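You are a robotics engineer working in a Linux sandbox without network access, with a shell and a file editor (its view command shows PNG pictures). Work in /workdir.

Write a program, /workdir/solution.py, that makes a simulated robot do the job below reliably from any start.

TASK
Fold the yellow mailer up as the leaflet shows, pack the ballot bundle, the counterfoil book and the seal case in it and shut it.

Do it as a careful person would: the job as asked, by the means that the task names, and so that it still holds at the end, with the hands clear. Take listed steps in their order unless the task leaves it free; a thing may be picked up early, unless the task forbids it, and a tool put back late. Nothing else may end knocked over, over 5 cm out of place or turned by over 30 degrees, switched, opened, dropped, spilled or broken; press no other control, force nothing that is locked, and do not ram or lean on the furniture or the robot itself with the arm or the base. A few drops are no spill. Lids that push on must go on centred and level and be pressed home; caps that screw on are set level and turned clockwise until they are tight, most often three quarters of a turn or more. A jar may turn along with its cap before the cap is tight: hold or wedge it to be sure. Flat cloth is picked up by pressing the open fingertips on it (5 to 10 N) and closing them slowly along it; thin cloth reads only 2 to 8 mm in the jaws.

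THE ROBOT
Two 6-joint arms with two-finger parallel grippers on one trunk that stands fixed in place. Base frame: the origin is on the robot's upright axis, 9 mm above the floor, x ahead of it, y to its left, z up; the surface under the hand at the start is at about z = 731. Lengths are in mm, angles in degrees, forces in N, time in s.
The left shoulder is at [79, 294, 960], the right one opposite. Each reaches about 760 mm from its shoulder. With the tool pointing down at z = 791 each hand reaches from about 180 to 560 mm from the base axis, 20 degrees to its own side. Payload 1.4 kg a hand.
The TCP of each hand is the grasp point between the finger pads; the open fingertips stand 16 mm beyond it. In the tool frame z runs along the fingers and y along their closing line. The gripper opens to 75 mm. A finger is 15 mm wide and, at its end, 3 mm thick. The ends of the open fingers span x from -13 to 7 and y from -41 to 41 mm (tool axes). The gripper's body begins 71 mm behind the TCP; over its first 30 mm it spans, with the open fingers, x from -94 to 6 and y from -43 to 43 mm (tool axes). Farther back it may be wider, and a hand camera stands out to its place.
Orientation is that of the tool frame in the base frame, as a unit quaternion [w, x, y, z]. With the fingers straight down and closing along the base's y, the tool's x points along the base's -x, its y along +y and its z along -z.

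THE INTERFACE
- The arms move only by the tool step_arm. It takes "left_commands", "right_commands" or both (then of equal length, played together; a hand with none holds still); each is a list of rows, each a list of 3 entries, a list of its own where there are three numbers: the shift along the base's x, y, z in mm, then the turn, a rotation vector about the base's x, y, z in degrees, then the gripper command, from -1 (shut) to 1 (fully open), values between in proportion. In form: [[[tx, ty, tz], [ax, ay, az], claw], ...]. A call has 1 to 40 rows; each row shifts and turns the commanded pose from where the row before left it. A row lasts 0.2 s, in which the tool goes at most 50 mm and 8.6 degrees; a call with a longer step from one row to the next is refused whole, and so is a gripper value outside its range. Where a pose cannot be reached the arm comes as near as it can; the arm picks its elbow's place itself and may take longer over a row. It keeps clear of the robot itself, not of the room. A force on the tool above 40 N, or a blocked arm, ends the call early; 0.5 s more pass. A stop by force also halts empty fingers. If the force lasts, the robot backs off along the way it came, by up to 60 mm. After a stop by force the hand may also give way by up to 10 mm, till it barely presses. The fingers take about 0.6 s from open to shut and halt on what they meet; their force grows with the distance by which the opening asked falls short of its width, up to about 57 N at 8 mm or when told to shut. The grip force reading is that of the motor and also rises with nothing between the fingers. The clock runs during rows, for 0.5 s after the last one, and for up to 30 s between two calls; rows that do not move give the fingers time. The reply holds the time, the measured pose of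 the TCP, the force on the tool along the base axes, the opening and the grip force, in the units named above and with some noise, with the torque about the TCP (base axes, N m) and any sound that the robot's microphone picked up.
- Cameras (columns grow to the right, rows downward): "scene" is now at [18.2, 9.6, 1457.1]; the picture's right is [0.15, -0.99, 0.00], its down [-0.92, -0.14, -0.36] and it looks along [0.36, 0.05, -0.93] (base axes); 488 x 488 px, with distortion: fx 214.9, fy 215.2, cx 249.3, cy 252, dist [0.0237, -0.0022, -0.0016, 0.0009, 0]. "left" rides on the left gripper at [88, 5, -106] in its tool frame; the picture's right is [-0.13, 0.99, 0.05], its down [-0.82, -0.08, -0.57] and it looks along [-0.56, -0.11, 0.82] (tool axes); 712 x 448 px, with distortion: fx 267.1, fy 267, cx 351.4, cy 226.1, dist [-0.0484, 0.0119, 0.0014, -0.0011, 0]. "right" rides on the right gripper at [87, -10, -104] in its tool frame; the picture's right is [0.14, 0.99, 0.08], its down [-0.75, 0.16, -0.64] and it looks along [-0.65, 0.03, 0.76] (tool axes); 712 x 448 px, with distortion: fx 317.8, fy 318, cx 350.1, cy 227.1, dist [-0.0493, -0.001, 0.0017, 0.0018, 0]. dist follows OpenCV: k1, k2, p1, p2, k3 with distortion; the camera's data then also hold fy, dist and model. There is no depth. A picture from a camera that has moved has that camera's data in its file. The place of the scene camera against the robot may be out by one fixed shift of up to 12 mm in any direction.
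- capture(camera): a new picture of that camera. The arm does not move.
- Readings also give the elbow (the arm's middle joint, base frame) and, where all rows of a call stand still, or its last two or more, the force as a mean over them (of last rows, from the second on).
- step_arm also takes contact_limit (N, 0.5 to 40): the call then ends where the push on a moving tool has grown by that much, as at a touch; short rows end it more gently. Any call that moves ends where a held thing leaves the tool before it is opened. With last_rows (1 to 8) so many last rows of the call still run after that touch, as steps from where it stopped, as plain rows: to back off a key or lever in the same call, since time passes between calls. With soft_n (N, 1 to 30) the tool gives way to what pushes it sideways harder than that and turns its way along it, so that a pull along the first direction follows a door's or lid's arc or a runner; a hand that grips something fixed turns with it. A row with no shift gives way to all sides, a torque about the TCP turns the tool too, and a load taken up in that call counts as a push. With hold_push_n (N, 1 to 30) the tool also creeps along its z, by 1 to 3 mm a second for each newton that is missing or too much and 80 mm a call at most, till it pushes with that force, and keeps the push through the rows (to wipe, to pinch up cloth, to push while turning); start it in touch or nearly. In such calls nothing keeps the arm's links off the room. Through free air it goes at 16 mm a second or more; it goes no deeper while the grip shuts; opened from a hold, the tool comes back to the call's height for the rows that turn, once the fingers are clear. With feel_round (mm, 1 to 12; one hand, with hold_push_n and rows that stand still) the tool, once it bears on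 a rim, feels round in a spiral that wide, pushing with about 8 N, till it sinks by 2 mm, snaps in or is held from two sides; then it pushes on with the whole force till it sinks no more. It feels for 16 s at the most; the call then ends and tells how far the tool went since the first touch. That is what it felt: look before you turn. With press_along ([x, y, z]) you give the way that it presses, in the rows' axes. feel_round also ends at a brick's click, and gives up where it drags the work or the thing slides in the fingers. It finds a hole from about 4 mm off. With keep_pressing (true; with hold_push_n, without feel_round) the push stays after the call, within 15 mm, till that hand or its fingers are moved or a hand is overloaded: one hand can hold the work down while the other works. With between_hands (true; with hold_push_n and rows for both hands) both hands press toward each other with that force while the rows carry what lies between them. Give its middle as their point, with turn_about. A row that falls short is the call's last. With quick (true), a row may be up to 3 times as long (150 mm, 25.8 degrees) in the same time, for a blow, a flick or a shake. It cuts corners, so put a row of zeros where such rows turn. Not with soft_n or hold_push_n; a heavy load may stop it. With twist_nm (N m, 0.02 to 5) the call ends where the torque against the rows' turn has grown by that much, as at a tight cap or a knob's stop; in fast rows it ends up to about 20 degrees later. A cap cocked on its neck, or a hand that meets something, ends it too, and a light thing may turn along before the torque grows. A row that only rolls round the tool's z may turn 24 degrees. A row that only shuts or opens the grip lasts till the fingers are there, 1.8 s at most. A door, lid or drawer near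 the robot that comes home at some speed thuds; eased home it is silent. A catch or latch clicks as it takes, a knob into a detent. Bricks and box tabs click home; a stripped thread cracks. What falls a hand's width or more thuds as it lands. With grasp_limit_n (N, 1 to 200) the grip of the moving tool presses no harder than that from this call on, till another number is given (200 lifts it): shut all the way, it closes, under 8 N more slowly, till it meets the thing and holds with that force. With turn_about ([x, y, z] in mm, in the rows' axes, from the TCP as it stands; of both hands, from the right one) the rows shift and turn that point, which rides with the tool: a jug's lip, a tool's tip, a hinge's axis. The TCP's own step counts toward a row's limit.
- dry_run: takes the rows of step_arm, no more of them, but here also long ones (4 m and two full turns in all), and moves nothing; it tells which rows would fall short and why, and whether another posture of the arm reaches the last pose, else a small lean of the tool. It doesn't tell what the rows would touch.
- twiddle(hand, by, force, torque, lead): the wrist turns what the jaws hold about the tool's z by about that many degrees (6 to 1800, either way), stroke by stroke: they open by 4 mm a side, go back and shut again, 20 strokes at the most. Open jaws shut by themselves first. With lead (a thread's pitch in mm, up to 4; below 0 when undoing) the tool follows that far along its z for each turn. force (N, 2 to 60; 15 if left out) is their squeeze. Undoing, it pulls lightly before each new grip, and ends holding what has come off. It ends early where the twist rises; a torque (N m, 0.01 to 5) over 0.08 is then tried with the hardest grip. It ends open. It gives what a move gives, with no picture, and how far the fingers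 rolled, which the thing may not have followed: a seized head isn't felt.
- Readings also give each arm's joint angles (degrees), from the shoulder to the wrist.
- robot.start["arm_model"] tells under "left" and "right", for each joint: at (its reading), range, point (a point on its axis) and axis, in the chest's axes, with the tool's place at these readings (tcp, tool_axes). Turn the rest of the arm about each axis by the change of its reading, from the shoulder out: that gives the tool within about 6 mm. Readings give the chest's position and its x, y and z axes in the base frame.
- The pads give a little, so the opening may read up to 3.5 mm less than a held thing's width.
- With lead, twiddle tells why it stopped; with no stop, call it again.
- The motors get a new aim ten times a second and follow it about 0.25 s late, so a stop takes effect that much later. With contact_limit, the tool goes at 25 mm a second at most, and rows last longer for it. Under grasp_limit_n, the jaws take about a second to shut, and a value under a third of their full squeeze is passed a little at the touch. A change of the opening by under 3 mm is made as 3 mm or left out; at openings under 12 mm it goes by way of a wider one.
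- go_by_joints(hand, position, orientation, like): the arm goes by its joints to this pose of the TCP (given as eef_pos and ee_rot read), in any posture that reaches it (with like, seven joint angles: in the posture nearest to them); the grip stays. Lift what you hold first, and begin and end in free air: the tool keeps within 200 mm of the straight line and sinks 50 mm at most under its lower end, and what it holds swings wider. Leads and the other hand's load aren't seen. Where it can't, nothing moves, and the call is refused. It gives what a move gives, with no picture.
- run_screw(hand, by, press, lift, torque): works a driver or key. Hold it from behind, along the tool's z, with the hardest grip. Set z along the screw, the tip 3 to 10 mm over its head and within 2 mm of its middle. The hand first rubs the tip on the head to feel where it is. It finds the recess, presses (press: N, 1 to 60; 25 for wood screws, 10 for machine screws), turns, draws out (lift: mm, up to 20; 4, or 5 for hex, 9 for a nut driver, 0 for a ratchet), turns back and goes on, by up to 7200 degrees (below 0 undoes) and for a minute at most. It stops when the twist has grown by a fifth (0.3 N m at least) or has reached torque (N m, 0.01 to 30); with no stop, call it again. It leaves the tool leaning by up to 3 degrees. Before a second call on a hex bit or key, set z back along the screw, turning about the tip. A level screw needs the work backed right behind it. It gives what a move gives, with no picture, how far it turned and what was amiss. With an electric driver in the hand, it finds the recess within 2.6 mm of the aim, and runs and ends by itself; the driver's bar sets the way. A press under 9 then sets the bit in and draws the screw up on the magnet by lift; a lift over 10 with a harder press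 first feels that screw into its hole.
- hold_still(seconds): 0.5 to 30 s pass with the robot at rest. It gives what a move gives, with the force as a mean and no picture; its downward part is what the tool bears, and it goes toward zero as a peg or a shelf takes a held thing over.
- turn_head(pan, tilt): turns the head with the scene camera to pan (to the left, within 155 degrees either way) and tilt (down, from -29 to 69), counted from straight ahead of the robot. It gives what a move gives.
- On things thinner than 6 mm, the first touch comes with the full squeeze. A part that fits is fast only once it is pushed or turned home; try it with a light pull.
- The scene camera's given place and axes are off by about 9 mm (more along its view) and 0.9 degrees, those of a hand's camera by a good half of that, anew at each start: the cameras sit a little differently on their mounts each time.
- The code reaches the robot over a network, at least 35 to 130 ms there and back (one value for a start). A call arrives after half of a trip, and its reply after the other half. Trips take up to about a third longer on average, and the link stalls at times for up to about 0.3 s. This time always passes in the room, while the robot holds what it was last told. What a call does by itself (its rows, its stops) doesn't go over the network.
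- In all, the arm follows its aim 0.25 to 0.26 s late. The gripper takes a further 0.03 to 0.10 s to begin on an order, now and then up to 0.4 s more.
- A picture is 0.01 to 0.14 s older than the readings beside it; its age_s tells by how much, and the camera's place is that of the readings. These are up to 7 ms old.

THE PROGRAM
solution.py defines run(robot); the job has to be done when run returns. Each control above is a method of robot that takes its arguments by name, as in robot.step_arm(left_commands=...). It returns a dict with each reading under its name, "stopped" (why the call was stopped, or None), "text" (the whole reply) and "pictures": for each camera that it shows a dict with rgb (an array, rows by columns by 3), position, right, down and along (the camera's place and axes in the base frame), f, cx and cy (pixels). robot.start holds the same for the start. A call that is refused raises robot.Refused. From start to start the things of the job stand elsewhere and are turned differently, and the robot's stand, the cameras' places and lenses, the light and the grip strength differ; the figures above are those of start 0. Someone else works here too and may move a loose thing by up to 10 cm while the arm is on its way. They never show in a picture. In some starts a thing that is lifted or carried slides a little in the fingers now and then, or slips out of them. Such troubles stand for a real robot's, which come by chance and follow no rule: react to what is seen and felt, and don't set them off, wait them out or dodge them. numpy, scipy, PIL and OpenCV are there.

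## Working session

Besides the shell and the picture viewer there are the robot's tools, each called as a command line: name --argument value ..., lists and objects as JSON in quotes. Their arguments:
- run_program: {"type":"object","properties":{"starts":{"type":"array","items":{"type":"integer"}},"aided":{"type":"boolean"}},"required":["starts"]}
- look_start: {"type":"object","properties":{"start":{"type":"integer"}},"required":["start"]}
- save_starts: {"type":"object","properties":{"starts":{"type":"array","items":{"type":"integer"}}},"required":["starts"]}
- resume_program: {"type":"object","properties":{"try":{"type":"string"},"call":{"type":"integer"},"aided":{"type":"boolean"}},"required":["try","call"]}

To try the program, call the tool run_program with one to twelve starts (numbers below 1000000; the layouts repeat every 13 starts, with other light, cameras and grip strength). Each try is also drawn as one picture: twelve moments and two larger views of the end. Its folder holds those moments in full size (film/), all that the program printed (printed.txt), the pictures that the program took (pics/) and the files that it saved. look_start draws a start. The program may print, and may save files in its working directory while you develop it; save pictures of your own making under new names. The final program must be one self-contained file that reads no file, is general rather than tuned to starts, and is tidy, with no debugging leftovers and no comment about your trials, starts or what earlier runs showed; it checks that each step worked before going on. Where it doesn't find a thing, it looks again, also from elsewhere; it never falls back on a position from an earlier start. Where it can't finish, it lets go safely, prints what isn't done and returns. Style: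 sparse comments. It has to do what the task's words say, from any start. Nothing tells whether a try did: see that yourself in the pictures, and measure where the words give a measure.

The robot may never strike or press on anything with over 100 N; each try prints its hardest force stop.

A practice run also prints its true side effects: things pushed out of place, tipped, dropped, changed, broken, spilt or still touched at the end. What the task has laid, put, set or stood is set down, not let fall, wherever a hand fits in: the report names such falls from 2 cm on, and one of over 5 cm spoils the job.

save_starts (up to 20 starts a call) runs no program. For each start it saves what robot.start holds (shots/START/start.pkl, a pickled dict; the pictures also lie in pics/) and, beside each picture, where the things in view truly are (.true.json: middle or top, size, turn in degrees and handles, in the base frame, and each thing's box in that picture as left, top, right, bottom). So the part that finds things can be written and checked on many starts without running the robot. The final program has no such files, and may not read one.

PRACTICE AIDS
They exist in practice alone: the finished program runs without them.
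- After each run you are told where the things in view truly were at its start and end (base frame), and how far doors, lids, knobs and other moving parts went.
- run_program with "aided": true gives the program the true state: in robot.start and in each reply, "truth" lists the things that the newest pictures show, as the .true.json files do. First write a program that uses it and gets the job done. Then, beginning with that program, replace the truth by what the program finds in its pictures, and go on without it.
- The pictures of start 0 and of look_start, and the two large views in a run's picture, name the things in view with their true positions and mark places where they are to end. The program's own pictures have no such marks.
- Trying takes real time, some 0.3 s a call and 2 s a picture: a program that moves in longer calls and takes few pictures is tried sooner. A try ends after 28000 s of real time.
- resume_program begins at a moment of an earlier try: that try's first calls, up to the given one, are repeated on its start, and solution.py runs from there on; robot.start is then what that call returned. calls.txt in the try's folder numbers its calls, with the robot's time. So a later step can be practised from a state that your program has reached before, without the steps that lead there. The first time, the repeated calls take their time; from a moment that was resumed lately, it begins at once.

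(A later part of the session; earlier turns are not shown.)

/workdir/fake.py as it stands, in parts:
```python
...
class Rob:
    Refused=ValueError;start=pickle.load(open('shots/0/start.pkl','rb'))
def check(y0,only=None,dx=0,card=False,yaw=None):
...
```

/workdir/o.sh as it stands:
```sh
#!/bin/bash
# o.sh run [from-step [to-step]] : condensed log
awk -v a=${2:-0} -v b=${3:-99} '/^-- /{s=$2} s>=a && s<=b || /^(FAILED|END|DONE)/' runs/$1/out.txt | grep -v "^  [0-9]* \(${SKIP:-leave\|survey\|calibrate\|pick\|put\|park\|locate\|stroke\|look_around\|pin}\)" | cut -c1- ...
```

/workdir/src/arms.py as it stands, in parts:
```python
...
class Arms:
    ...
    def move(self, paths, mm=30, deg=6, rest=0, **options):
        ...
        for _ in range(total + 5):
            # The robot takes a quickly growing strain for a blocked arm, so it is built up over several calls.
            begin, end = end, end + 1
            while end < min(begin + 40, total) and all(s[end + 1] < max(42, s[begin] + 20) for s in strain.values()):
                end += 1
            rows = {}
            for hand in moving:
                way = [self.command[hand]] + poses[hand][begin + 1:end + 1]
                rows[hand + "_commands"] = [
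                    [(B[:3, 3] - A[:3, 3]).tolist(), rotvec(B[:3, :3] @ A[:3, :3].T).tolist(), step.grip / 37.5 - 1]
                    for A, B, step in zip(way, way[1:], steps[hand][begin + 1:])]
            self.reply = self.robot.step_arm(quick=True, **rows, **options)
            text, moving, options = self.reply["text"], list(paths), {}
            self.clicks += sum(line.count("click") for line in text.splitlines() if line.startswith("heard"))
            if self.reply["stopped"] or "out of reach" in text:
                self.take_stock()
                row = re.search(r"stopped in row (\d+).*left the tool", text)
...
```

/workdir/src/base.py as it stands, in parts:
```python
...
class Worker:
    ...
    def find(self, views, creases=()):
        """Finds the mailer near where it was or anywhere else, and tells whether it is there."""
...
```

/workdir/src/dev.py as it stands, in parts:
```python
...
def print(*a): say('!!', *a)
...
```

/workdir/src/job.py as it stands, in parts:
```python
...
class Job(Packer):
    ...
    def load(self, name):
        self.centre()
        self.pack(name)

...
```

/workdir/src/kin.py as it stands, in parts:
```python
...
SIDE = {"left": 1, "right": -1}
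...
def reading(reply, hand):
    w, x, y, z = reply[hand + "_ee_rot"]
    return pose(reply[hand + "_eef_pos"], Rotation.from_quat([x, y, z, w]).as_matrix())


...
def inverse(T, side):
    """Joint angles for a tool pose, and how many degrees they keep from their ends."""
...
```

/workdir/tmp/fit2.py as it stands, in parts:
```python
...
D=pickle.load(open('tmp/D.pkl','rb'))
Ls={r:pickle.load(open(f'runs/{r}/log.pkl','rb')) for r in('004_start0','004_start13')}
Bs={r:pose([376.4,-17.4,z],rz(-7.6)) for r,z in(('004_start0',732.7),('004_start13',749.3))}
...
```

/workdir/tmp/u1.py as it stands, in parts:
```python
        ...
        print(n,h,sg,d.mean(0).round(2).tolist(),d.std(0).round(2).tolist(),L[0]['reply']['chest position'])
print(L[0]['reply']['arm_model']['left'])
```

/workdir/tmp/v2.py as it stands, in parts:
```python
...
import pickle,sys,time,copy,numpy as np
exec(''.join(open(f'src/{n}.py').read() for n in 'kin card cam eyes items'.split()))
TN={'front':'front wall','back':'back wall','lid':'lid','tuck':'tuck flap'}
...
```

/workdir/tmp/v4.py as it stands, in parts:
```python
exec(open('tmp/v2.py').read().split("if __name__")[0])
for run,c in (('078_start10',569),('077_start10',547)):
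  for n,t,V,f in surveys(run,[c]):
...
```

```bash
cd /workdir && for s in 1 3 9; do echo "## $s"; W=200 SKIP='survey\|let_go' ./o.sh 079_start$s 11 11 | head -32; done; echo "## 074"; W=200 SKIP='survey\|let_go' ./o.sh 074_start10 11 11 | head -40
```

```text
## 1
-- 11 roll the left wall in
  242 clamp r[-82 65 42]e[-2 2 -2]F[-1 0 0]g40 box[1 0 0] 
  243 clamp r[-82 65 42]e[0 3 -3]F[0 0 0]g2 box[-1 0 0] 
  244 first_side r[-68 65 45]e[-2 3 -4]F[2 -2 4]g2 box[-2 1 0] f=88
  245 press_lid_forward l[139 65 69]e[-4 -1 -2]F[-2 1 2]g0 box[-2 0 0] b=63
  246 press_lid_forward l[67 65 100]e[1 -1 2]F[4 2 -1]g0 box[-3 1 0]t3 f=92 b=92 lw=23
  247 release_lid l[112 65 89]e[-1 -1 -2]F[-1 -1 1]g0 box[-3 1 0] f=89 b=86
  248 release_lid l[-64 250 139]e[1 -1 0]F[2 1 0]g0 box[-3 1 0] 
  249 first_side r[-55 65 74]e[1 -1 0]F[-2 0 0]g2 box[4 5 0]t14 b=77
  250 reach_under_side l[-25 280 4]e[-2 -1 -2]F[-1 0 1]g0 box[4 5 0]t14 
  251 reach_under_side l[-25 235 4]e[4 6 -1]F[1 3 -1]g0 box[3 -4 -1]t13 
  252 first_side r[-68 65 45]e[-3 8 -4]F[0 1 4]g2 box[0 -7 -2] lo=6 lt=4 li=3
 * 254 see 0.97 [399 -5 -1] box[3 -2 -1] b=78/76
  255 roll_over l[0 115 96]e[-1 -2 3]F[0 0 0]g62 r[-65 61 45]e[-3 7 -4]F[0 1 6]g2 box[3 -2 -1] lbe=91 lo=90 lt=8 li=7
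  256 roll_over l[8 84 55]e[-4 -4 -1]F[-3 2 2]g62 r[-65 61 45]e[-3 8 -4]F[0 -1 4]g2 box[3 -2 -1] lbe=96 lt=49 li=58
  257 leave r[-60 246 139]e[3 0 4]F[-2 0 -1]g0 box[3 -2 -1] f=84
  258 press_lid_forward r[130 65 114]e[-2 0 -2]F[-2 1 2]g0 box[3 -2 -1] 
  259 press_lid_forward r[66 65 130]e[-4 -1 0]F[2 0 -1]g0 box[-5 -2 -10] b=88 lbe=90 lt=53 li=56
  260 roll_in l[8 104 24]e[-1 -11 7]F[0 -1 4]g10 box[-5 -14 -8] lid=5 lfe=90 lt=68 li=112
  >> 261 ['stopped in row 6 (left hand): the held thing left the tool; the commanded pose is now the measured one']
  262 release_lid r[125 65 116]e[-2 0 -5]F[-2 1 2]g0 box[5 -10 -3] lid=1
  263 release_lid r[-60 246 139]e[0 0 0]F[0 1 -1]g0 box[5 -9 -3] 
  267 seat l[12 105 16]e[-9 -7 5]F[-9 1 28]g9 box[5 -9 -3] 
  >> 268 ['stopped in row 1 (left hand): the force on the tool passed its limit at 97 N (the readings are from after the stop); the commanded pose is now the measured one']
  268 seat l[-1 101 11]e[0 0 0]F[0 1 2]g14 box[4 -3 -3] li=109
!! latch the left wall: stopped in row 1 (left hand): the force on the tool passed its limit at 97 N (the readings are from after the stop); the commanded pose is now the measured one
 * 278 see 0.82 [400 -6 -3] box[3 -2 -1] lo=3/90 lt=4/69 li=3/109
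  279 clamp r[-72 65 45]e[-2 1 -3]F[0 0 2]g40 box[3 -2 -1] 
  280 clamp r[-72 65 45]e[-2 1 -5]F[0 0 1]g2 box[-1 -1 -1] b=85 lt=38 li=66
  281 first_side r[-68 65 45]e[-4 4 -5]F[2 -2 5]g2 box[-2 -3 -1] f=89
  282 press_lid_forward l[97 65 95]e[-1 -1 -6]F[-1 0 1]g0 box[-2 -3 -1] lbe=83 lo=51
  283 press_lid_forward l[67 65 100]e[1 3 -5]F[4 1 -2]g0 box[-6 -1 1]t3 f=92 b=89 lbe=86 lw=11
## 3
-- 11 roll the left wall in
  306 clamp r[-78 65 44]e[-4 2 -7]F[1 0 1]g41 box[0 1 1] 
  307 clamp r[-78 65 44]e[-3 1 -8]F[0 1 2]g2 box[-3 1 0] 
  308 first_side r[-68 65 45]e[-4 3 -8]F[1 -2 6]g2 box[-4 1 0] f=88
  309 press_lid_forward l[142 65 66]e[-1 1 0]F[-1 0 0]g0 box[-4 1 0] 
  310 press_lid_forward l[67 65 100]e[-1 2 6]F[4 1 0]g0 box[-4 1 0]t3 f=91 b=92
  311 release_lid l[112 65 89]e[-1 3 1]F[-2 0 2]g0 box[-4 1 0] f=88 b=84
  312 release_lid l[-68 249 126]e[2 0 1]F[2 1 0]g0 box[-4 1 0] 
  313 first_side r[-55 65 74]e[-2 1 -3]F[-2 1 0]g2 box[1 3 0]t15 b=76
  314 reach_under_side l[-25 280 4]e[-1 -2 1]F[-2 0 2]g0 box[1 3 0]t15 
  315 reach_under_side l[-25 235 4]e[6 7 2]F[0 3 -2]g0 box[2 -4 -1]t15 
  316 first_side r[-68 65 45]e[-7 8 -9]F[1 1 4]g2 box[-3 -8 -2] lo=6 lt=4 li=3
 * 318 see 0.96 [397 -9 -3] box[0 0 0] b=75/75
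  319 roll_over l[0 115 96]e[-2 0 4]F[1 2 -1]g62 r[-62 59 45]e[-7 8 -9]F[-2 2 4]g2 box[0 1 0] lbe=91 lo=90 lt=8 li=7
  320 roll_over l[8 84 55]e[-4 -1 -1]F[-1 1 2]g62 r[-62 59 45]e[-7 9 -9]F[0 -1 5]g2 box[0 0 0] lbe=94 lt=42 li=67
  321 leave r[-52 245 126]e[-3 1 -5]F[-2 -1 -1]g0 box[0 0 0] 
  322 press_lid_forward r[134 65 111]e[-4 5 -5]F[-2 0 1]g0 box[0 0 0] 
  323 press_lid_forward r[66 65 130]e[-8 4 -3]F[2 0 -1]g0 box[-10 3 -9] b=88 lbe=89 lt=47 lw=20
  324 roll_in l[8 104 24]e[-4 -7 2]F[0 -2 2]g9 box[-10 -9 -6] lid=6 lt=61 li=119 rw=3
  >> 325 ['stopped in row 5 (left hand): the held thing left the tool; the commanded pose is now the measured one']
  326 release_lid r[125 65 116]e[-2 1 2]F[-1 0 1]g0 box[-3 1 -2] lid=1 lt=57
  327 release_lid r[-52 245 126]e[3 -3 8]F[1 0 0]g0 box[-4 0 -2] li=122
  331 seat l[12 105 16]e[-11 1 -1]F[-5 1 21]g9 box[-4 0 -2] lt=61 li=118
  >> 332 ['stopped in row 2 (left hand): the force on the tool passed its limit at 43 N (the readings are from after the stop); the commanded pose is now the measured one']
  332 seat l[2 103 13]e[0 0 0]F[1 1 2]g18 box[-3 3 -2] lt=64 li=108
!! latch the left wall: stopped in row 2 (left hand): the force on the tool passed its limit at 43 N (the readings are from after the stop); the commanded pose is now the measured one
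 * 342 see 0.04 [405 -11 -1] box[-114 153 1]t53 b=78/84 lbe=81/90 lo=5/90 lt=4/57 li=3/121 lw=24/20
 * 342 see 0.21 [406 158 13] box[-113 11 -13]t53 b=74/84 lbe=81/90 lo=6/90 lt=4/57 li=3/121
 * 346 see 0.03 [410 153 10] box[-183 79 -17]t80 b=74/80 lo=6/52 lt=4/34 li=3/71
 * 346 see 0.20 [295 124 172] box[90 -64 -179]t80 f=89/84 lo=6/52 lt=4/34 li=3/71
 * 350 see 0.19 [288 125 171] box[66 -34 -178]t94 f=90/84 b=77/92 lo=6/61 lt=4/40 li=3/74 lw=24/20
 * 350 see 0.20 [282 82 172] box[65 -80 -179]t94 f=90/84 b=77/92 lo=6/61 lt=4/40 li=3/74 lw=24/20
## 9
-- 11 roll the left wall in
  309 clamp r[-80 65 43]e[-1 1 -3]F[-1 0 2]g40 box[1 0 1] 
  310 clamp r[-80 65 43]e[0 1 -5]F[0 0 0]g3 box[0 1 1] 
  311 first_side r[-68 65 45]e[-2 2 -5]F[2 -2 4]g3 box[-1 0 1] f=88
  312 press_lid_forward l[140 65 68]e[-3 0 -2]F[-2 1 2]g0 box[-1 0 1] b=61
  313 press_lid_forward l[67 65 100]e[-1 0 2]F[3 1 0]g0 box[-2 1 2]t3 f=92 b=92
  314 release_lid l[112 65 89]e[-2 0 -3]F[-3 0 1]g0 box[-2 1 2] f=89 b=85
  315 release_lid l[-64 251 133]e[1 1 2]F[2 0 -2]g0 box[-2 1 2] 
  316 first_side r[-55 65 74]e[2 0 1]F[-2 1 0]g3 box[5 3 1]t15 f=85 b=76
  317 reach_under_side l[-25 280 4]e[-4 0 -3]F[-1 0 1]g0 box[5 3 1]t15 
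  318 reach_under_side l[-25 235 4]e[3 5 -1]F[0 3 -1]g0 box[5 -1 0]t15 
  319 first_side r[-68 65 45]e[-4 6 -5]F[1 -2 5]g3 box[-1 -5 0] f=88 lo=6 lt=4 li=3
 * 321 see 0.95 [397 -4 -1] box[2 -1 1] b=78/76
  322 roll_over l[0 115 96]e[-1 -1 3]F[0 0 -1]g62 r[-64 62 45]e[-4 5 -5]F[0 1 3]g3 box[2 -1 1] lbe=91 lo=90 lt=7 li=6
  323 roll_over l[8 84 55]e[-2 -3 1]F[-3 2 2]g62 r[-64 62 45]e[-4 6 -5]F[1 0 4]g3 box[2 -1 1] lbe=95 lt=46 li=60
  324 leave r[-62 247 133]e[-2 0 1]F[0 0 1]g0 box[2 -1 1] f=85
  325 press_lid_forward r[130 65 114]e[8 9 3]F[-1 3 2]g0 box[10 6 7] b=81 lbe=92 lt=50 rw=4
  326 press_lid_forward r[66 65 130]e[1 4 6]F[3 2 -1]g0 box[-9 10 -2]t6 b=87 lt=57 lw=13 rw=10
  >> 327 ['stopped in row 14 (left hand): the held thing left the tool; the commanded pose is now the measured one']
  328 roll_in l[8 104 24]e[-2 -9 3]F[-3 1 3]g9 box[-11 -11 -3] lfe=90 lt=67 li=113 lw=18 rw=5
  329 release_lid r[125 65 116]e[1 1 1]F[-2 -1 2]g0 box[-10 -12 -2] rw=1
  330 release_lid r[-62 247 133]e[2 1 4]F[1 0 -1]g0 box[-9 -12 -2] 
  334 seat l[12 105 16]e[-6 -10 0]F[-4 -1 22]g9 box[-9 -12 -2] lbe=90
  >> 335 ['stopped in row 1 (left hand): the force on the tool passed its limit at 70 N (the readings are from after the stop); the commanded pose is now the measured one']
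  335 seat l[5 94 12]e[0 0 0]F[-1 1 4]g19 box[-8 -7 -2] li=106
!! latch the left wall: stopped in row 1 (left hand): the force on the tool passed its limit at 70 N (the readings are from after the stop); the commanded pose is now the measured one
 * 345 see 0.06 [414 -9 6] box[-86 170 -5]t42 lbe=84/90 lo=7/90 lt=4/62 li=3/117
 * 345 see 0.16 [418 188 16] box[-113 -5 -15]t42 b=74/84 lbe=83/90 lo=7/90 lt=4/62 li=3/117
 * 349 see 0.03 [409 182 13] box[-180 126 -18]t82 b=74/82 lo=7/51 lt=4/36 li=3/68
 * 349 see 0.25 [281 199 172] box[85 -51 -177]t82 f=89/85 lo=8/51 lt=4/36 li=3/68
 * 353 see 0.30 [282 195 172] box[86 -56 -177]t82 lo=13/51 lt=4/36 li=3/68
 * 353 see 0.28 [283 192 172] box[87 -59 -177]t82 lo=13/51 lt=4/36 li=3/68
## 074
-- 11 roll the left wall in
  344 clamp r[-82 65 42]e[-3 2 -4]F[0 0 2]g40 box[1 0 -1] 
  345 clamp r[-82 65 42]e[-2 3 -5]F[0 1 1]g3 box[-1 1 -1] 
  346 first_side r[-68 65 45]e[-3 5 -6]F[-1 0 6]g3 box[-1 1 -1] f=88
  347 press_lid_forward l[120 65 85]e[7 8 3]F[-1 4 1]g0 box[3 -5 -4] b=67 lw=28
  348 press_lid_forward l[67 65 100]e[5 4 2]F[4 3 -1]g0 box[-1 -7 -2] b=92 lid=3 lw=24
  349 release_lid l[112 65 89]e[-1 -2 -1]F[-1 0 0]g0 box[-2 -6 -2] b=86
  350 release_lid l[-64 251 132]e[5 -5 2]F[1 1 0]g0 box[-2 -6 -1] 
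  351 first_side r[-55 65 74]e[1 2 0]F[-2 1 0]g3 box[6 3 -2]t15 b=78
  352 reach_under_side l[-25 280 4]e[-3 -2 -1]F[-1 0 1]g0 box[6 3 -1]t15 f=86
  353 reach_under_side l[-25 235 4]e[2 3 -1]F[1 3 -1]g0 box[5 1 -2]t15 
  354 first_side r[-68 65 45]e[-5 10 -6]F[0 1 4]g3 box[-1 -7 -2] lo=7 lt=4 li=3
 * 356 see 0.96 [390 -8 -1] box[2 0 -1] b=78/77
  357 roll_over l[0 115 96]e[-1 -2 4]F[-2 1 0]g62 r[-63 59 45]e[-6 9 -6]F[1 2 4]g3 box[2 0 -1] lbe=91 lo=90 lt=8 li=7
  358 roll_over l[8 84 55]e[-4 -2 -1]F[-1 1 2]g62 r[-63 59 45]e[-5 10 -6]F[0 -1 5]g3 box[2 0 -1] lbe=94 lt=52 li=57
  359 leave r[-61 243 132]e[-2 0 0]F[0 0 0]g0 box[2 0 -1] 
  360 press_lid_forward r[135 65 111]e[1 1 -1]F[0 -1 1]g0 box[2 0 -1] 
  361 press_lid_forward r[66 65 130]e[-4 0 0]F[2 0 -1]g0 box[-6 1 -9] b=88 lbe=90 lt=56 lw=20
  >> 362 ['stopped in row 14 (left hand): the held thing left the tool; the commanded pose is now the measured one']
  363 roll_in l[8 104 24]e[-5 -9 4]F[2 -1 5]g9 box[-6 -10 -6] lt=68 li=112 rw=5
  364 release_lid r[125 65 116]e[1 1 -3]F[-1 0 0]g0 box[-2 -10 -4] rw=1
  365 release_lid r[-61 243 132]e[3 0 1]F[1 1 0]g0 box[-1 -10 -3] 
  366 seat l[8 105 16]e[-8 -1 -3]F[1 -2 8]g20 box[-3 3 -4] lfe=90 li=103
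  367 seat l[8 105 16]e[-9 1 -4]F[0 0 10]g9 box[-3 1 -3] li=111
  369 seat l[8 105 16]e[-10 0 -5]F[1 -1 14]g20 box[-2 4 -3] lt=71 li=100
  370 seat l[8 105 16]e[-10 3 -5]F[-2 0 15]g9 box[-2 2 -3] li=111
  371 seat l[8 105 45]e[-4 -2 0]F[-1 0 -1]g30 box[0 10 -4]t6 lt=62 li=100
  372 seat l[-69 257 132]e[-5 2 -5]F[0 -1 -1]g9 box[-81 155 1]t44 b=83 lid=-1 lt=65 li=115
 * 376 see 0.06 [392 -8 -1] box[-83 156 2]t44 f=88/83 b=78/83 lbe=83/90 lo=7/90 lt=4/65 li=3/115
 * 376 see 0.21 [426 172 18] box[-115 13 -17]t44 f=89/83 b=77/83 lbe=82/90 lo=7/90 lt=4/65 li=3/115 lw=24/20
 * 380 see 0.06 [427 167 19] box[-184 153 -19]t64 f=88/83 b=75/84 lfe=93/88 lo=6/51 lt=4/37 li=3/68 lw=24/20
 * 380 see 0.30 [270 192 -180] box[66 -61 180]t64 f=90/83 b=77/84 lfe=93/88 lo=8/51 lt=4/37 li=3/68 lw=24/20
 * 384 see 0.31 [270 192 180] box[66 -62 180]t64 f=90/83 b=76/84 lo=9/51 lt=4/37 li=3/68 lw=25/20
 * 384 see 0.13 [270 121 0] box[-66 132 -1]t64 f=93/83 lo=7/51 lt=4/37 li=3/68 lw=24/20
FAILED 11 roll the left wall in the mailer is not to be seen
END f=83 b=84 lfe=88 lbe=83 lo=51 lt=37 li=68 lw=20 rfe=90 rbe=90 wall 280
```

```bash
cd /workdir && for r in 075 076 077; do echo "## $r"; W=170 SKIP='survey\|let_go' ./o.sh ${r}_start10 11 12 | grep -v "clamp\|reach_under\|first_side\|leave" | head -62; done; grep -n -A16 "def seat" runs/075_start10/solution.py | head -40;  grep -n -A16 "def seat" runs/076_start10/solution.py | head -40
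```

```text
## 075
-- 11 roll the left wall in
  347 press_lid_forward l[140 65 68]e[-1 -2 0]F[-3 1 2]g0 box[-1 1 -1] lbe=83 lw=19
  348 press_lid_forward l[67 65 100]e[0 -1 5]F[3 1 1]g0 box[-2 1 0]t3 f=92 b=92 lw=21
  349 release_lid l[112 65 89]e[0 -1 -2]F[-1 1 1]g0 box[-2 1 0] f=88 b=86
  350 release_lid l[-64 251 132]e[5 -3 2]F[0 2 -1]g0 box[-2 1 0] 
 * 356 see 0.96 [394 -8 -1] box[2 1 0] b=78/77
  357 roll_over l[0 115 96]e[-1 -2 4]F[-1 1 0]g62 r[-66 60 45]e[-4 8 -6]F[-1 2 4]g3 box[1 1 0] lbe=91 lo=90 lt=8 li=7
  358 roll_over l[8 84 55]e[-4 -2 -1]F[-1 1 2]g62 r[-66 60 45]e[-3 9 -6]F[0 -2 5]g3 box[1 1 0] lbe=95 lt=52 li=56
  360 press_lid_forward r[129 65 114]e[0 1 1]F[-1 0 1]g0 box[1 1 0] 
  361 press_lid_forward r[66 65 130]e[-4 0 0]F[2 0 0]g0 box[-6 3 -8] b=89 lbe=90 lt=55
  362 roll_in l[8 104 24]e[-1 -10 4]F[-2 -1 3]g9 box[-6 -10 -6] lid=4 lt=69 li=111 rw=4
  >> 363 ['stopped in row 1 (left hand): the held thing left the tool; the commanded pose is now the measured one']
  364 release_lid r[125 65 116]e[2 2 -3]F[-3 0 2]g0 box[-1 -12 -4] lid=2
  365 release_lid r[-60 244 132]e[3 1 1]F[1 2 -1]g0 box[-1 -12 -3] 
  366 seat l[12 105 24]e[-2 -4 5]F[1 -1 1]g9 box[7 -4 -1] 
  371 seat l[12 105 16]e[-9 0 -5]F[0 -2 14]g9 box[5 -2 -1] 
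  372 seat l[12 105 16]e[-9 -1 -7]F[2 -1 14]g14 box[5 -1 -1] lt=78 li=101
  >> 373 ['heard: click, click']
  373 seat l[12 105 16]e[-10 1 -7]F[0 0 15]g9 box[4 -1 -1] f=88 lt=81
  374 seat l[4 105 45]e[-3 -1 1]F[1 -1 -1]g30 box[4 3 -1] 
  375 seat l[-71 256 132]e[-1 -1 -2]F[-2 -1 -1]g1 box[4 3 -1] 
 * 379 see 0.99 [398 -5 -2] box[0 0 0] lt=90/80 li=89/99
== 11 call 380 t=668
-- 12 roll the right wall in
  383 tow l[-14 105 44]e[-7 0 -4]F[-1 0 2]g9 box[-5 -1 -1] 
 * 384 see 0.98 [406 -1 -1] box[-1 0 -1] lt=89/80 li=89/100
  385 second_side l[-11 111 44]e[-8 3 -4]F[1 -2 0]g9 box[-1 7 0]t7 
  388 second_side l[-11 105 44]e[-7 4 -4]F[-1 1 3]g9 box[2 6 0] ro=10 rt=5 ri=4
  389 roll_over r[0 115 96]e[1 -1 5]F[0 1 -2]g62 l[-11 105 44]e[-7 3 -5]F[0 3 6]g9 box[5 6 1] ro=88
  390 roll_over r[8 84 55]e[-3 -1 -2]F[-3 1 1]g62 l[-11 105 44]e[-7 4 -5]F[0 1 4]g9 box[5 6 1] rt=97 ri=11
  391 roll_in r[8 104 24]e[5 -7 10]F[-1 1 5]g13 box[5 7 1] rt=71 ri=103
  392 seat r[12 105 24]e[2 -7 10]F[-2 -2 5]g13 box[5 7 1] 
  397 seat r[12 105 16]e[2 -4 -4]F[-1 -1 14]g15 box[5 7 1] 
  398 seat r[12 105 16]e[2 -4 -4]F[0 0 15]g15 box[5 7 1] 
  399 seat r[12 105 16]e[2 -4 -4]F[0 -1 16]g15 box[5 7 1] 
  400 seat r[12 105 16]e[2 -4 -4]F[0 -1 16]g15 box[5 7 1] 
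  401 seat r[12 105 16]e[2 -4 -4]F[-1 0 18]g15 box[5 7 1] 
  402 seat r[12 105 16]e[1 -3 -4]F[1 -1 18]g14 box[5 6 1] ri=109
  403 seat r[12 105 16]e[0 -1 -5]F[2 -2 15]g9 box[5 6 1] 
  >> 404 ['heard: click, click']
  404 seat r[12 105 16]e[0 -3 -7]F[1 -1 15]g14 box[5 6 1] rt=88 ri=92
  405 seat r[4 105 45]e[-1 0 -1]F[1 -1 -1]g30 box[3 1 0] rw=1
  406 seat r[-62 250 132]e[-1 0 -4]F[-3 -1 0]g0 box[3 1 0] 
 * 411 see 0.99 [408 1 0] box[0 -1 0] lt=90/78 li=89/101
== 12 call 412 t=726
DONE
END f=89 b=89 lfe=90 lbe=90 lo=90 lt=78 li=101 lw=19 rfe=90 rbe=90 ro=90 rt=88 ri=91 wall 240
## 076
FAILED 13 pack the ballot bundle could not pack the ballot bundle
END f=89 b=90 lfe=90 lbe=90 lo=90 lt=80 li=99 lw=19 rfe=90 rbe=90 ro=90 rt=88 ri=91 wall 364
## 077
FAILED 19 shut the lid could not fold the lid
END f=91 b=91 lid=55 tuck=44 lfe=90 lbe=90 lo=90 lt=78 li=101 lw=92 rfe=90 rbe=90 ro=90 rt=88 ri=92 rw=93 wall 341
1305:    def seat(self, hand):
1306-        """Presses the rolled wall down in a light grip till its tabs click."""
1307-        self.go(hand, on_side_wall(12, 24, 33), grasp_limit_n=6, rest=2)
1308-        for push, squeeze in ((16, 6), (22, 7), (22, 12), (27, 4), (27, 9)):
1309-            self.go(hand, on_side_wall(12, 16, 33, 0, push), mm=5, rest=4, grasp_limit_n=squeeze)
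1310-            if not self.arms.clicks:
1311-                self.go(hand, on_side_wall(12, 16, 33, 14, push), rest=2)
1312-            if self.arms.clicks:
1313-                break
1314-        else:
1315-            self.go(hand, *[self.rolling(a).but() for a in (180, 160, 135, 110, 100)], mm=8)
1316-            raise Trouble("the tabs do not click")
1317-        self.latched.append(hand)
1318-        self.box.fold.update({name: 90.0 for name in CREASES if hand in name and "wing" not in name}, front=88.0, back=90.0)
1319-        self.go(hand, on_side_wall(12, 19, 33), on_side_wall(12, 19, 33, 30), on_side_wall(4, 45, 33, 30), mm=8)
1320-        self.go(hand, on_side_wall(-32, 110, 33, 30), HOME)
1321-
1307:    def seat(self, hand):
1308-        """Leans on the rolled wall, squeezes its tabs over their slots and lets them sink in till they click."""
1309-        for push, squeeze in ((18, 14), (22, 14), (25, 20), (25, 11), (27, 25), (27, 14)):
1310-            leaning = on_side_wall(12, 16, 33, 14).but(force=[0.13 * push, 0, -push])
1311-            self.go(hand, leaning.but(grip=0, force=leaning.force), mm=5, rest=4, grasp_limit_n=squeeze)
1312-            self.go(hand, leaning, rest=3)
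1313-            if self.arms.clicks:
1314-                break
1315-        else:
1316-            self.go(hand, *[self.rolling(a).but() for a in (180, 160, 135, 110, 100)], mm=8)
1317-            raise Trouble("the tabs do not click")
1318-        self.latched.append(hand)
1319-        self.box.fold.update({name: 90.0 for name in CREASES if hand in name and "wing" not in name}, front=88.0, back=90.0)
1320-        self.go(hand, on_side_wall(12, 19, 33, 14), on_side_wall(12, 19, 33, 30), on_side_wall(4, 45, 33, 30), mm=8)
1321-        self.go(hand, on_side_wall(-32, 110, 33, 30), HOME)
1322-
1323-    def first_side(self):
```

```bash
cd /workdir && awk '$1>=186 && $1<=232 || $2>=186 && $2<=232' runs/079_start0/out.txt | cut -c1-190 | head -60; echo; awk '$1>=152 && $1<=175 || $2>=152 && $2<=175' runs/079_start3/out.txt | cut -c1-190 | head -30;  echo; sed -n 1,22p runs/079_start0/out.txt | cut -c1-160
```

```text
  186 stroke l[-5 195 40]e[0 -1 -2]F[1 0 1]g0 r[-5 195 40]e[-1 -1 -3]F[0 -1 1]g0 box[0 0 0] 
  188 stroke l[-5 195 1]e[-6 1 -1]F[-1 1 12]g0 r[-5 195 1]e[-6 2 -1]F[-1 3 13]g0 box[0 0 0] 
  189 stroke l[28 194 1]e[-29 4 -2]F[-5 1 12]g0 r[28 196 1]e[-30 3 -2]F[-6 0 12]g0 box[6 0 0] 
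  190 stroke l[52 191 1]e[-27 5 -2]F[-7 2 14]g0 r[53 195 1]e[-30 6 -2]F[-7 2 13]g0 box[31 -1 0] 
  191 stroke l[28 194 70]e[2 0 2]F[0 0 -2]g0 r[28 196 70]e[-1 -1 -1]F[0 0 -1]g0 box[32 -1 0] 
  192 survey l[-65 250 142]e[2 1 2]F[1 0 -1]g0 r[-65 250 142]e[1 2 -1]F[2 -1 0]g0 box[-2 1 0] 
 * 195 see 0.99 [401 0 0] box[0 0 0]
  196 pin l[0 46 10]e[-5 -1 -3]F[-1 0 -1]g0 box[0 0 0] b=80
  199 pin l[0 46 1]e[-8 1 0]F[-1 0 20]g0 box[0 0 0] 
 * 200 see 0.96 [403 -1 0] box[-2 1 0]
  201 fold_ears r[97 141 20]e[-2 2 -4]F[4 1 -2]g0 box[-2 1 0] rbe=-11
  202 fold_ears r[54 62 32]e[8 1 4]F[-2 1 2]g0 l[-2 47 1]e[-10 -1 0]F[0 1 20]g0 box[-2 1 0] b=72 rbe=169
  203 fold_ears r[26 119 24]e[3 -1 1]F[-2 0 0]g0 l[-2 47 1]e[-8 1 0]F[-3 2 20]g0 box[-2 1 0] rbe=90
  204 leave r[-64 250 142]e[2 2 1]F[1 0 0]g0 box[-2 1 0] 
  >> 205 ['right hand out of reach, approached as far as the arm can: row 16 (row 16: joint 3 at its end (1 is at the shoulder); short by 6.0 mm and 0.0 degrees)']
  205 fold_ears r[-126 179 41]e[0 0 0]F[0 1 2]g0 box[-2 1 0] 
  206 let_go l[-9 48 1]e[3 -1 0]F[-2 3 23]g15 box[-2 1 0] 
  207 let_go r[-126 179 40]e[-3 -4 -5]F[-1 1 1]g15 box[-2 1 0] 
  208 let_go l[-13 63 48]e[-42 26 -43]F[3 -2 -2]g15 box[-14 12 0] 
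  209 let_go r[-149 201 74]e[1 -1 -1]F[1 -1 -2]g15 box[-14 12 0] 
  210 let_go l[-55 119 130]e[-39 26 -38]F[0 -2 -2]g15 box[-14 12 0] 
  211 let_go r[-147 231 130]e[-3 -1 1]F[1 -1 -1]g15 box[-14 12 0] 
  212 survey l[-66 250 142]e[-40 27 -40]F[1 -1 0]g0 r[-64 250 142]e[-3 -4 -2]F[-1 -1 0]g0 box[-14 12 0] 
 * 215 see 0.98 [388 12 0] box[0 0 0] f=82/nan b=72/nan rfe=-36/-34 rbe=89/90
  216 stroke l[-5 195 40]e[-38 25 -40]F[0 2 5]g0 r[-5 195 40]e[-5 -4 -1]F[0 0 1]g0 box[0 0 0] 
  >> 218 ['stopped in row 7 (left hand): the force on the tool passed its limit at 42 N (the readings are from after the stop); the commanded pose is now the measured one']
  218 stroke l[-46 218 1]e[0 0 0]F[0 0 1]g0 r[-14 192 1]e[0 0 0]F[0 2 3]g0 box[0 0 0] 
  219 let_go l[-46 218 1]e[1 -6 2]F[-1 2 10]g15 box[0 0 0] 
  220 let_go r[-14 192 1]e[0 -5 1]F[-2 2 3]g15 box[0 0 0] 
  221 let_go l[-44 232 49]e[5 -3 -4]F[1 0 0]g15 box[0 0 0] 
  222 let_go r[-22 198 51]e[1 -3 2]F[1 0 -2]g15 box[0 0 0] 
  223 let_go l[-40 259 130]e[3 -1 -3]F[0 -1 -2]g15 box[0 0 0] 
  224 let_go r[-21 226 130]e[2 -1 4]F[-1 0 -2]g15 box[0 0 0] 
  225 survey l[-64 239 142]e[2 1 -3]F[2 0 1]g0 r[-66 261 142]e[1 -1 3]F[1 0 1]g0 box[0 0 0] 
 * 228 see 0.99 [388 12 0] box[0 0 0]
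  229 stroke l[-5 195 40]e[0 -2 -4]F[0 1 0]g0 r[-5 195 40]e[0 -1 -1]F[0 1 1]g0 box[0 0 0] 
  231 stroke l[-5 195 1]e[-3 0 -1]F[-1 1 13]g0 r[-5 195 1]e[-7 3 -1]F[-1 2 10]g0 box[0 0 0] 
  232 stroke l[9 183 1]e[-12 5 -1]F[-5 5 14]g0 r[8 207 1]e[-12 -1 -2]F[-6 -2 10]g0 box[4 -3 0] 

  153 pin r[75 30 1]e[-2 4 -2]F[0 1 17]g0 box[-1 0 0] 
 * 154 see 0.97 [410 2 0] box[-2 -1 0]
  155 raise_front l[-133 31 27]e[-1 1 -4]F[0 1 1]g36 box[-2 -1 0] 
  156 raise_front l[-118 32 18]e[-1 1 -4]F[-1 -1 2]g36 box[-2 -1 0] 
  157 raise_front l[-21 31 52]e[-25 0 -9]F[-14 5 16]g26 r[74 32 1]e[-1 3 -2]F[1 -1 15]g0 box[1 0 -1] f=98
  >> 160 ['stopped in row 1 (left hand): the force on the tool passed its limit at 41 N (the readings are from after the stop); the commanded pose is now the measured one']
  160 raise_front l[-49 31 37]e[0 0 0]F[-1 1 2]g21 r[75 32 4]e[0 0 0]F[1 0 0]g0 box[35 0 -2] f=59
  161 let_go l[-49 31 37]e[2 2 -5]F[-2 0 0]g36 box[36 1 -2] f=53
  162 let_go r[75 33 3]e[2 -3 4]F[-1 -1 3]g15 box[36 0 -2] 
  163 let_go l[-69 51 74]e[2 -1 1]F[1 -1 -1]g36 box[36 0 -2] 
  164 let_go r[78 61 48]e[-6 4 -9]F[-1 0 0]g15 box[36 -1 -2] 
  165 let_go l[-67 80 130]e[4 0 -1]F[-1 0 -1]g36 box[36 -1 -2] 
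  166 let_go r[72 95 130]e[-1 3 -3]F[0 0 -1]g15 box[36 -1 -2] 
  167 survey l[-65 248 126]e[3 0 -2]F[-2 -1 0]g0 r[-65 252 126]e[0 4 -3]F[1 0 0]g0 box[36 -1 -2] 
 * 170 see 0.95 [448 0 -2] box[-2 0 0] f=52/53 lfe=-0/0 rfe=0/0
  171 stroke l[-5 195 40]e[0 0 1]F[1 0 1]g0 r[-5 195 40]e[-1 3 -5]F[0 1 1]g0 box[-2 0 0] 
  173 stroke l[-5 195 1]e[-5 3 -1]F[-1 0 9]g0 r[-5 195 1]e[-6 5 -1]F[-2 1 11]g0 box[-2 0 0] 
  175 stroke l[-51 193 1]e[2 4 0]F[4 1 5]g0 r[-36 197 1]e[6 3 0]F[4 0 8]g0 box[-25 0 2] 

-- 0 find the things
  1 look_around l[-140 480 238]e[-2 1 -2]F[-1 -2 -2]g75 r[-140 480 238]e[0 0 0]F[0 1 -1]g75 box[-24 -17 -8] 
  4 calibrate l[-40 248 148]e[0 0 -2]F[-1 0 1]g75 r[16 209 148]e[-1 1 -2]F[0 0 1]g75 box[-4 3 -1] 
  7 calibrate l[-40 167 88]e[-2 0 -3]F[-1 0 1]g75 r[-4 131 88]e[-1 1 -3]F[0 1 1]g75 box[-4 3 -1] 
  10 calibrate l[-68 143 128]e[-2 -1 -2]F[-2 0 0]g75 r[-36 115 128]e[-1 1 -3]F[-2 1 0]g75 box[-4 3 -1] 
  13 calibrate l[14 214 138]e[-4 -1 -4]F[1 -1 0]g75 r[61 163 138]e[-1 1 -3]F[0 0 0]g75 box[-4 3 -1] 
 * 15 spot scene ballot bundle True [528 333 99] err [-1 1 1]
 * 15 spot scene counterfoil book True [551 -265 48] err [4 1 2]
 * 15 spot scene seal case True [284 392 84] err [-1 -1 -1]
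gauge [2 -1 -1] [ 0.2  0.2  0.  -0.3  1.5  0.8  8.9  1.7 -4.  -0.2  0.1  0.  -0.4  0.8  0.5] [ 0.2  0.5  0.2  1.2  1.4  1.7 -2.3  4.2  3.2 -0.   0.1  0.1  9.5 -
== 0 call 16 t=23
-- 1 clear a space
 * 16 spot scene ballot bundle True [528 333 99] err [-2 0 1]
  >> 17 ['left hand out of reach, approached as far as the arm can: row 10 (row 10: joint 4 at its end (1 is at the shoulder); short by 7.0 mm and 6.0 degrees)'
  17 pick l[41 259 137]e[0 0 0]F[-3 -1 0]g75 box[0 0 0] 
!! put the ballot bundle aside: a pose is out of reach
  18 let_go l[41 259 137]e[-2 0 -5]F[-2 0 0]g75 box[0 0 0] 
  19 let_go r[67 167 139]e[0 1 0]F[0 0 0]g75 box[0 0 0] 
  >> 20 ['left hand out of reach, approached as far as the arm can: row 1 (row 1: joint 4 at its end (1 is at the shoulder); short by 10.0 mm and 1.0 degrees)']
  20 let_go l[39 261 131]e[0 0 0]F[-1 -2 1]g75 box[0 0 0] 
  21 let_go r[77 207 169]e[2 -1 -1]F[-3 -2 0]g75 box[0 0 0] 
  >> 22 ['left hand out of reach, approached as far as the arm can: row 1 (row 1: joint 4 at its end (1 is at the shoulder); short by 6.0 mm and 0.0 degrees)']
```

```bash
cd /workdir && python3 - <<'E'
import pickle,glob,numpy as np
np.set_printoptions(precision=1,suppress=True)
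exec(''.join(open(f'src/{n}.py').read() for n in 'kin card cam eyes items arms'.split()))
for r in ('079_start0','079_start5','079_start7','077_start10'):
    for e in pickle.load(open(f'runs/{r}/log.pkl','rb')):
        t=e['reply']['text']
        if 'out of reach' in t:
            l=[x for x in t.split('\n') if 'out of reach' in x][0];h=l.split()[0]
            print(r,e['n'],l[l.find('joint'):][:16],l[l.find('short'):],inverse(reading(e['reply'],h),SIDE[h])[0],e['reply']['stopped'],len(e['kw'][h+'_commands']))
print(t)
print([ (j['range']) for j in pickle.load(open('shots/0/start.pkl','rb'))['arm_model']['left']['joints']] if 0 else str(pickle.load(open('shots/0/start.pkl','rb'))['arm_model']['left'])[:900])
E
```

```text
079_start0 17 joint 4 at its e short by 7.0 mm and 6.0 degrees) [-9.3 60.1 55.8 87.5 46.3 11.6] None 32
079_start0 20 joint 4 at its e short by 10.0 mm and 1.0 degrees) [-9.6 61.  55.7 87.6 46.4 11. ] None 5
079_start0 22 joint 4 at its e short by 6.0 mm and 0.0 degrees) [-10.4  61.1  55.6  87.9  46.7  10.4] None 4
079_start0 205 joint 3 at its e short by 6.0 mm and 0.0 degrees) [ -4.3  20.6 174.8 -44.1  55.3  89.9] None 19
079_start0 244 joint 3 at its e short by 18.0 mm and 0.0 degrees) [ -0.1  27.1 175.1 -52.8  56.7  93. ] None 19
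079_start0 248 joint 3 at its e short by 11.0 mm and 0.0 degrees) [ -3.   21.1 175.3 -44.2  55.4  89.9] None 5
079_start0 270 joint 3 at its e short by 27.0 mm and 0.0 degrees) [ -1.7  19.8 175.  -44.5  55.7  91.3] None 19
079_start5 248 joint 3 at its e short by 19.0 mm and 0.0 degrees) [ -6.6   1.1 174.9 -25.5  53.   90. ] None 19
079_start5 287 joint 3 at its e short by 19.0 mm and 0.0 degrees) [ -5.9   1.8 175.1 -27.   53.4  90.5] None 19
079_start5 326 joint 3 at its e short by 15.0 mm and 0.0 degrees) [ -5.1   2.4 175.  -27.8  53.5  90.7] None 19
079_start7 202 joint 3 at its e short by 19.0 mm and 1.0 degrees) [ -5.6  13.2 175.1 -38.3  57.9  88.2] None 19
079_start7 242 joint 3 at its e short by 13.0 mm and 0.0 degrees) [  5.7  21.1 174.8 -47.8  63.6  97.2] None 19
079_start7 245 joint 3 at its e short by 13.0 mm and 0.0 degrees) [  3.7  14.4 174.8 -39.2  62.6  95.1] None 5
079_start7 281 joint 3 at its e short by 19.0 mm and 0.0 degrees) [  3.9  18.8 174.9 -45.6  62.   95.6] None 19
079_start7 284 joint 3 at its e short by 14.0 mm and 0.0 degrees) [  1.5  11.9 175.1 -36.9  61.1  92.9] None 5
077_start10 548 joint 4 at its e short by 9.0 mm and 5.0 degrees) [ -1.9  35.   64.   87.7  47.8 -89.1] None 23
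077_start10 552 joint 4 at its e short by 8.0 mm and 0.0 degrees) [ -2.   35.1  64.3  87.5  47.8 -89.6] None 5
077_start10 554 joint 4 at its e short by 10.0 mm and 0.0 degrees) [ -3.   35.2  64.   87.5  47.9 -90.2] None 3
taken
{'at': [16.48, 13.91, 0.0, 97.23, 68.73, 89.66, 16.39], 'range': [[-148.0, 173.0], [-88.0, 118.0], [0.0, 0.0], [2.0, 175.0], [-88.0, 88.0], [2.0, 178.0], [-118.0, 118.0]], 'point': [[60.0, 300.0, -40.9], [79.2, 294.3, 0.0], [79.2, 294.3, 0.0], [140.0, 276.3, 256.3], [379.9, 205.3, 223.9], [417.9, 194.1, 150.0], [380.1, 205.1, 114.6]], 'axis': [[0.0, 0.0, -1.0], [0.2837, 0.9589, 0.0], [0.0, 0.0, 0.0], [0.2837, 0.9589, 0.0], [0.2837, 0.9589, 0.0], [0.9589, -0.2837, 0.0022], [-0.0005, 0.0064, 1.0]], 'slides': [False, False, False, False, False, False, False], 'tcp': [336.1, 204.3, -16.5], 'tool_axes': [[-1.0, 0.0016, -0.0005], [0.0016, 1.0, -0.0064], [0.0005, -0.0064, -1.0]]}
```

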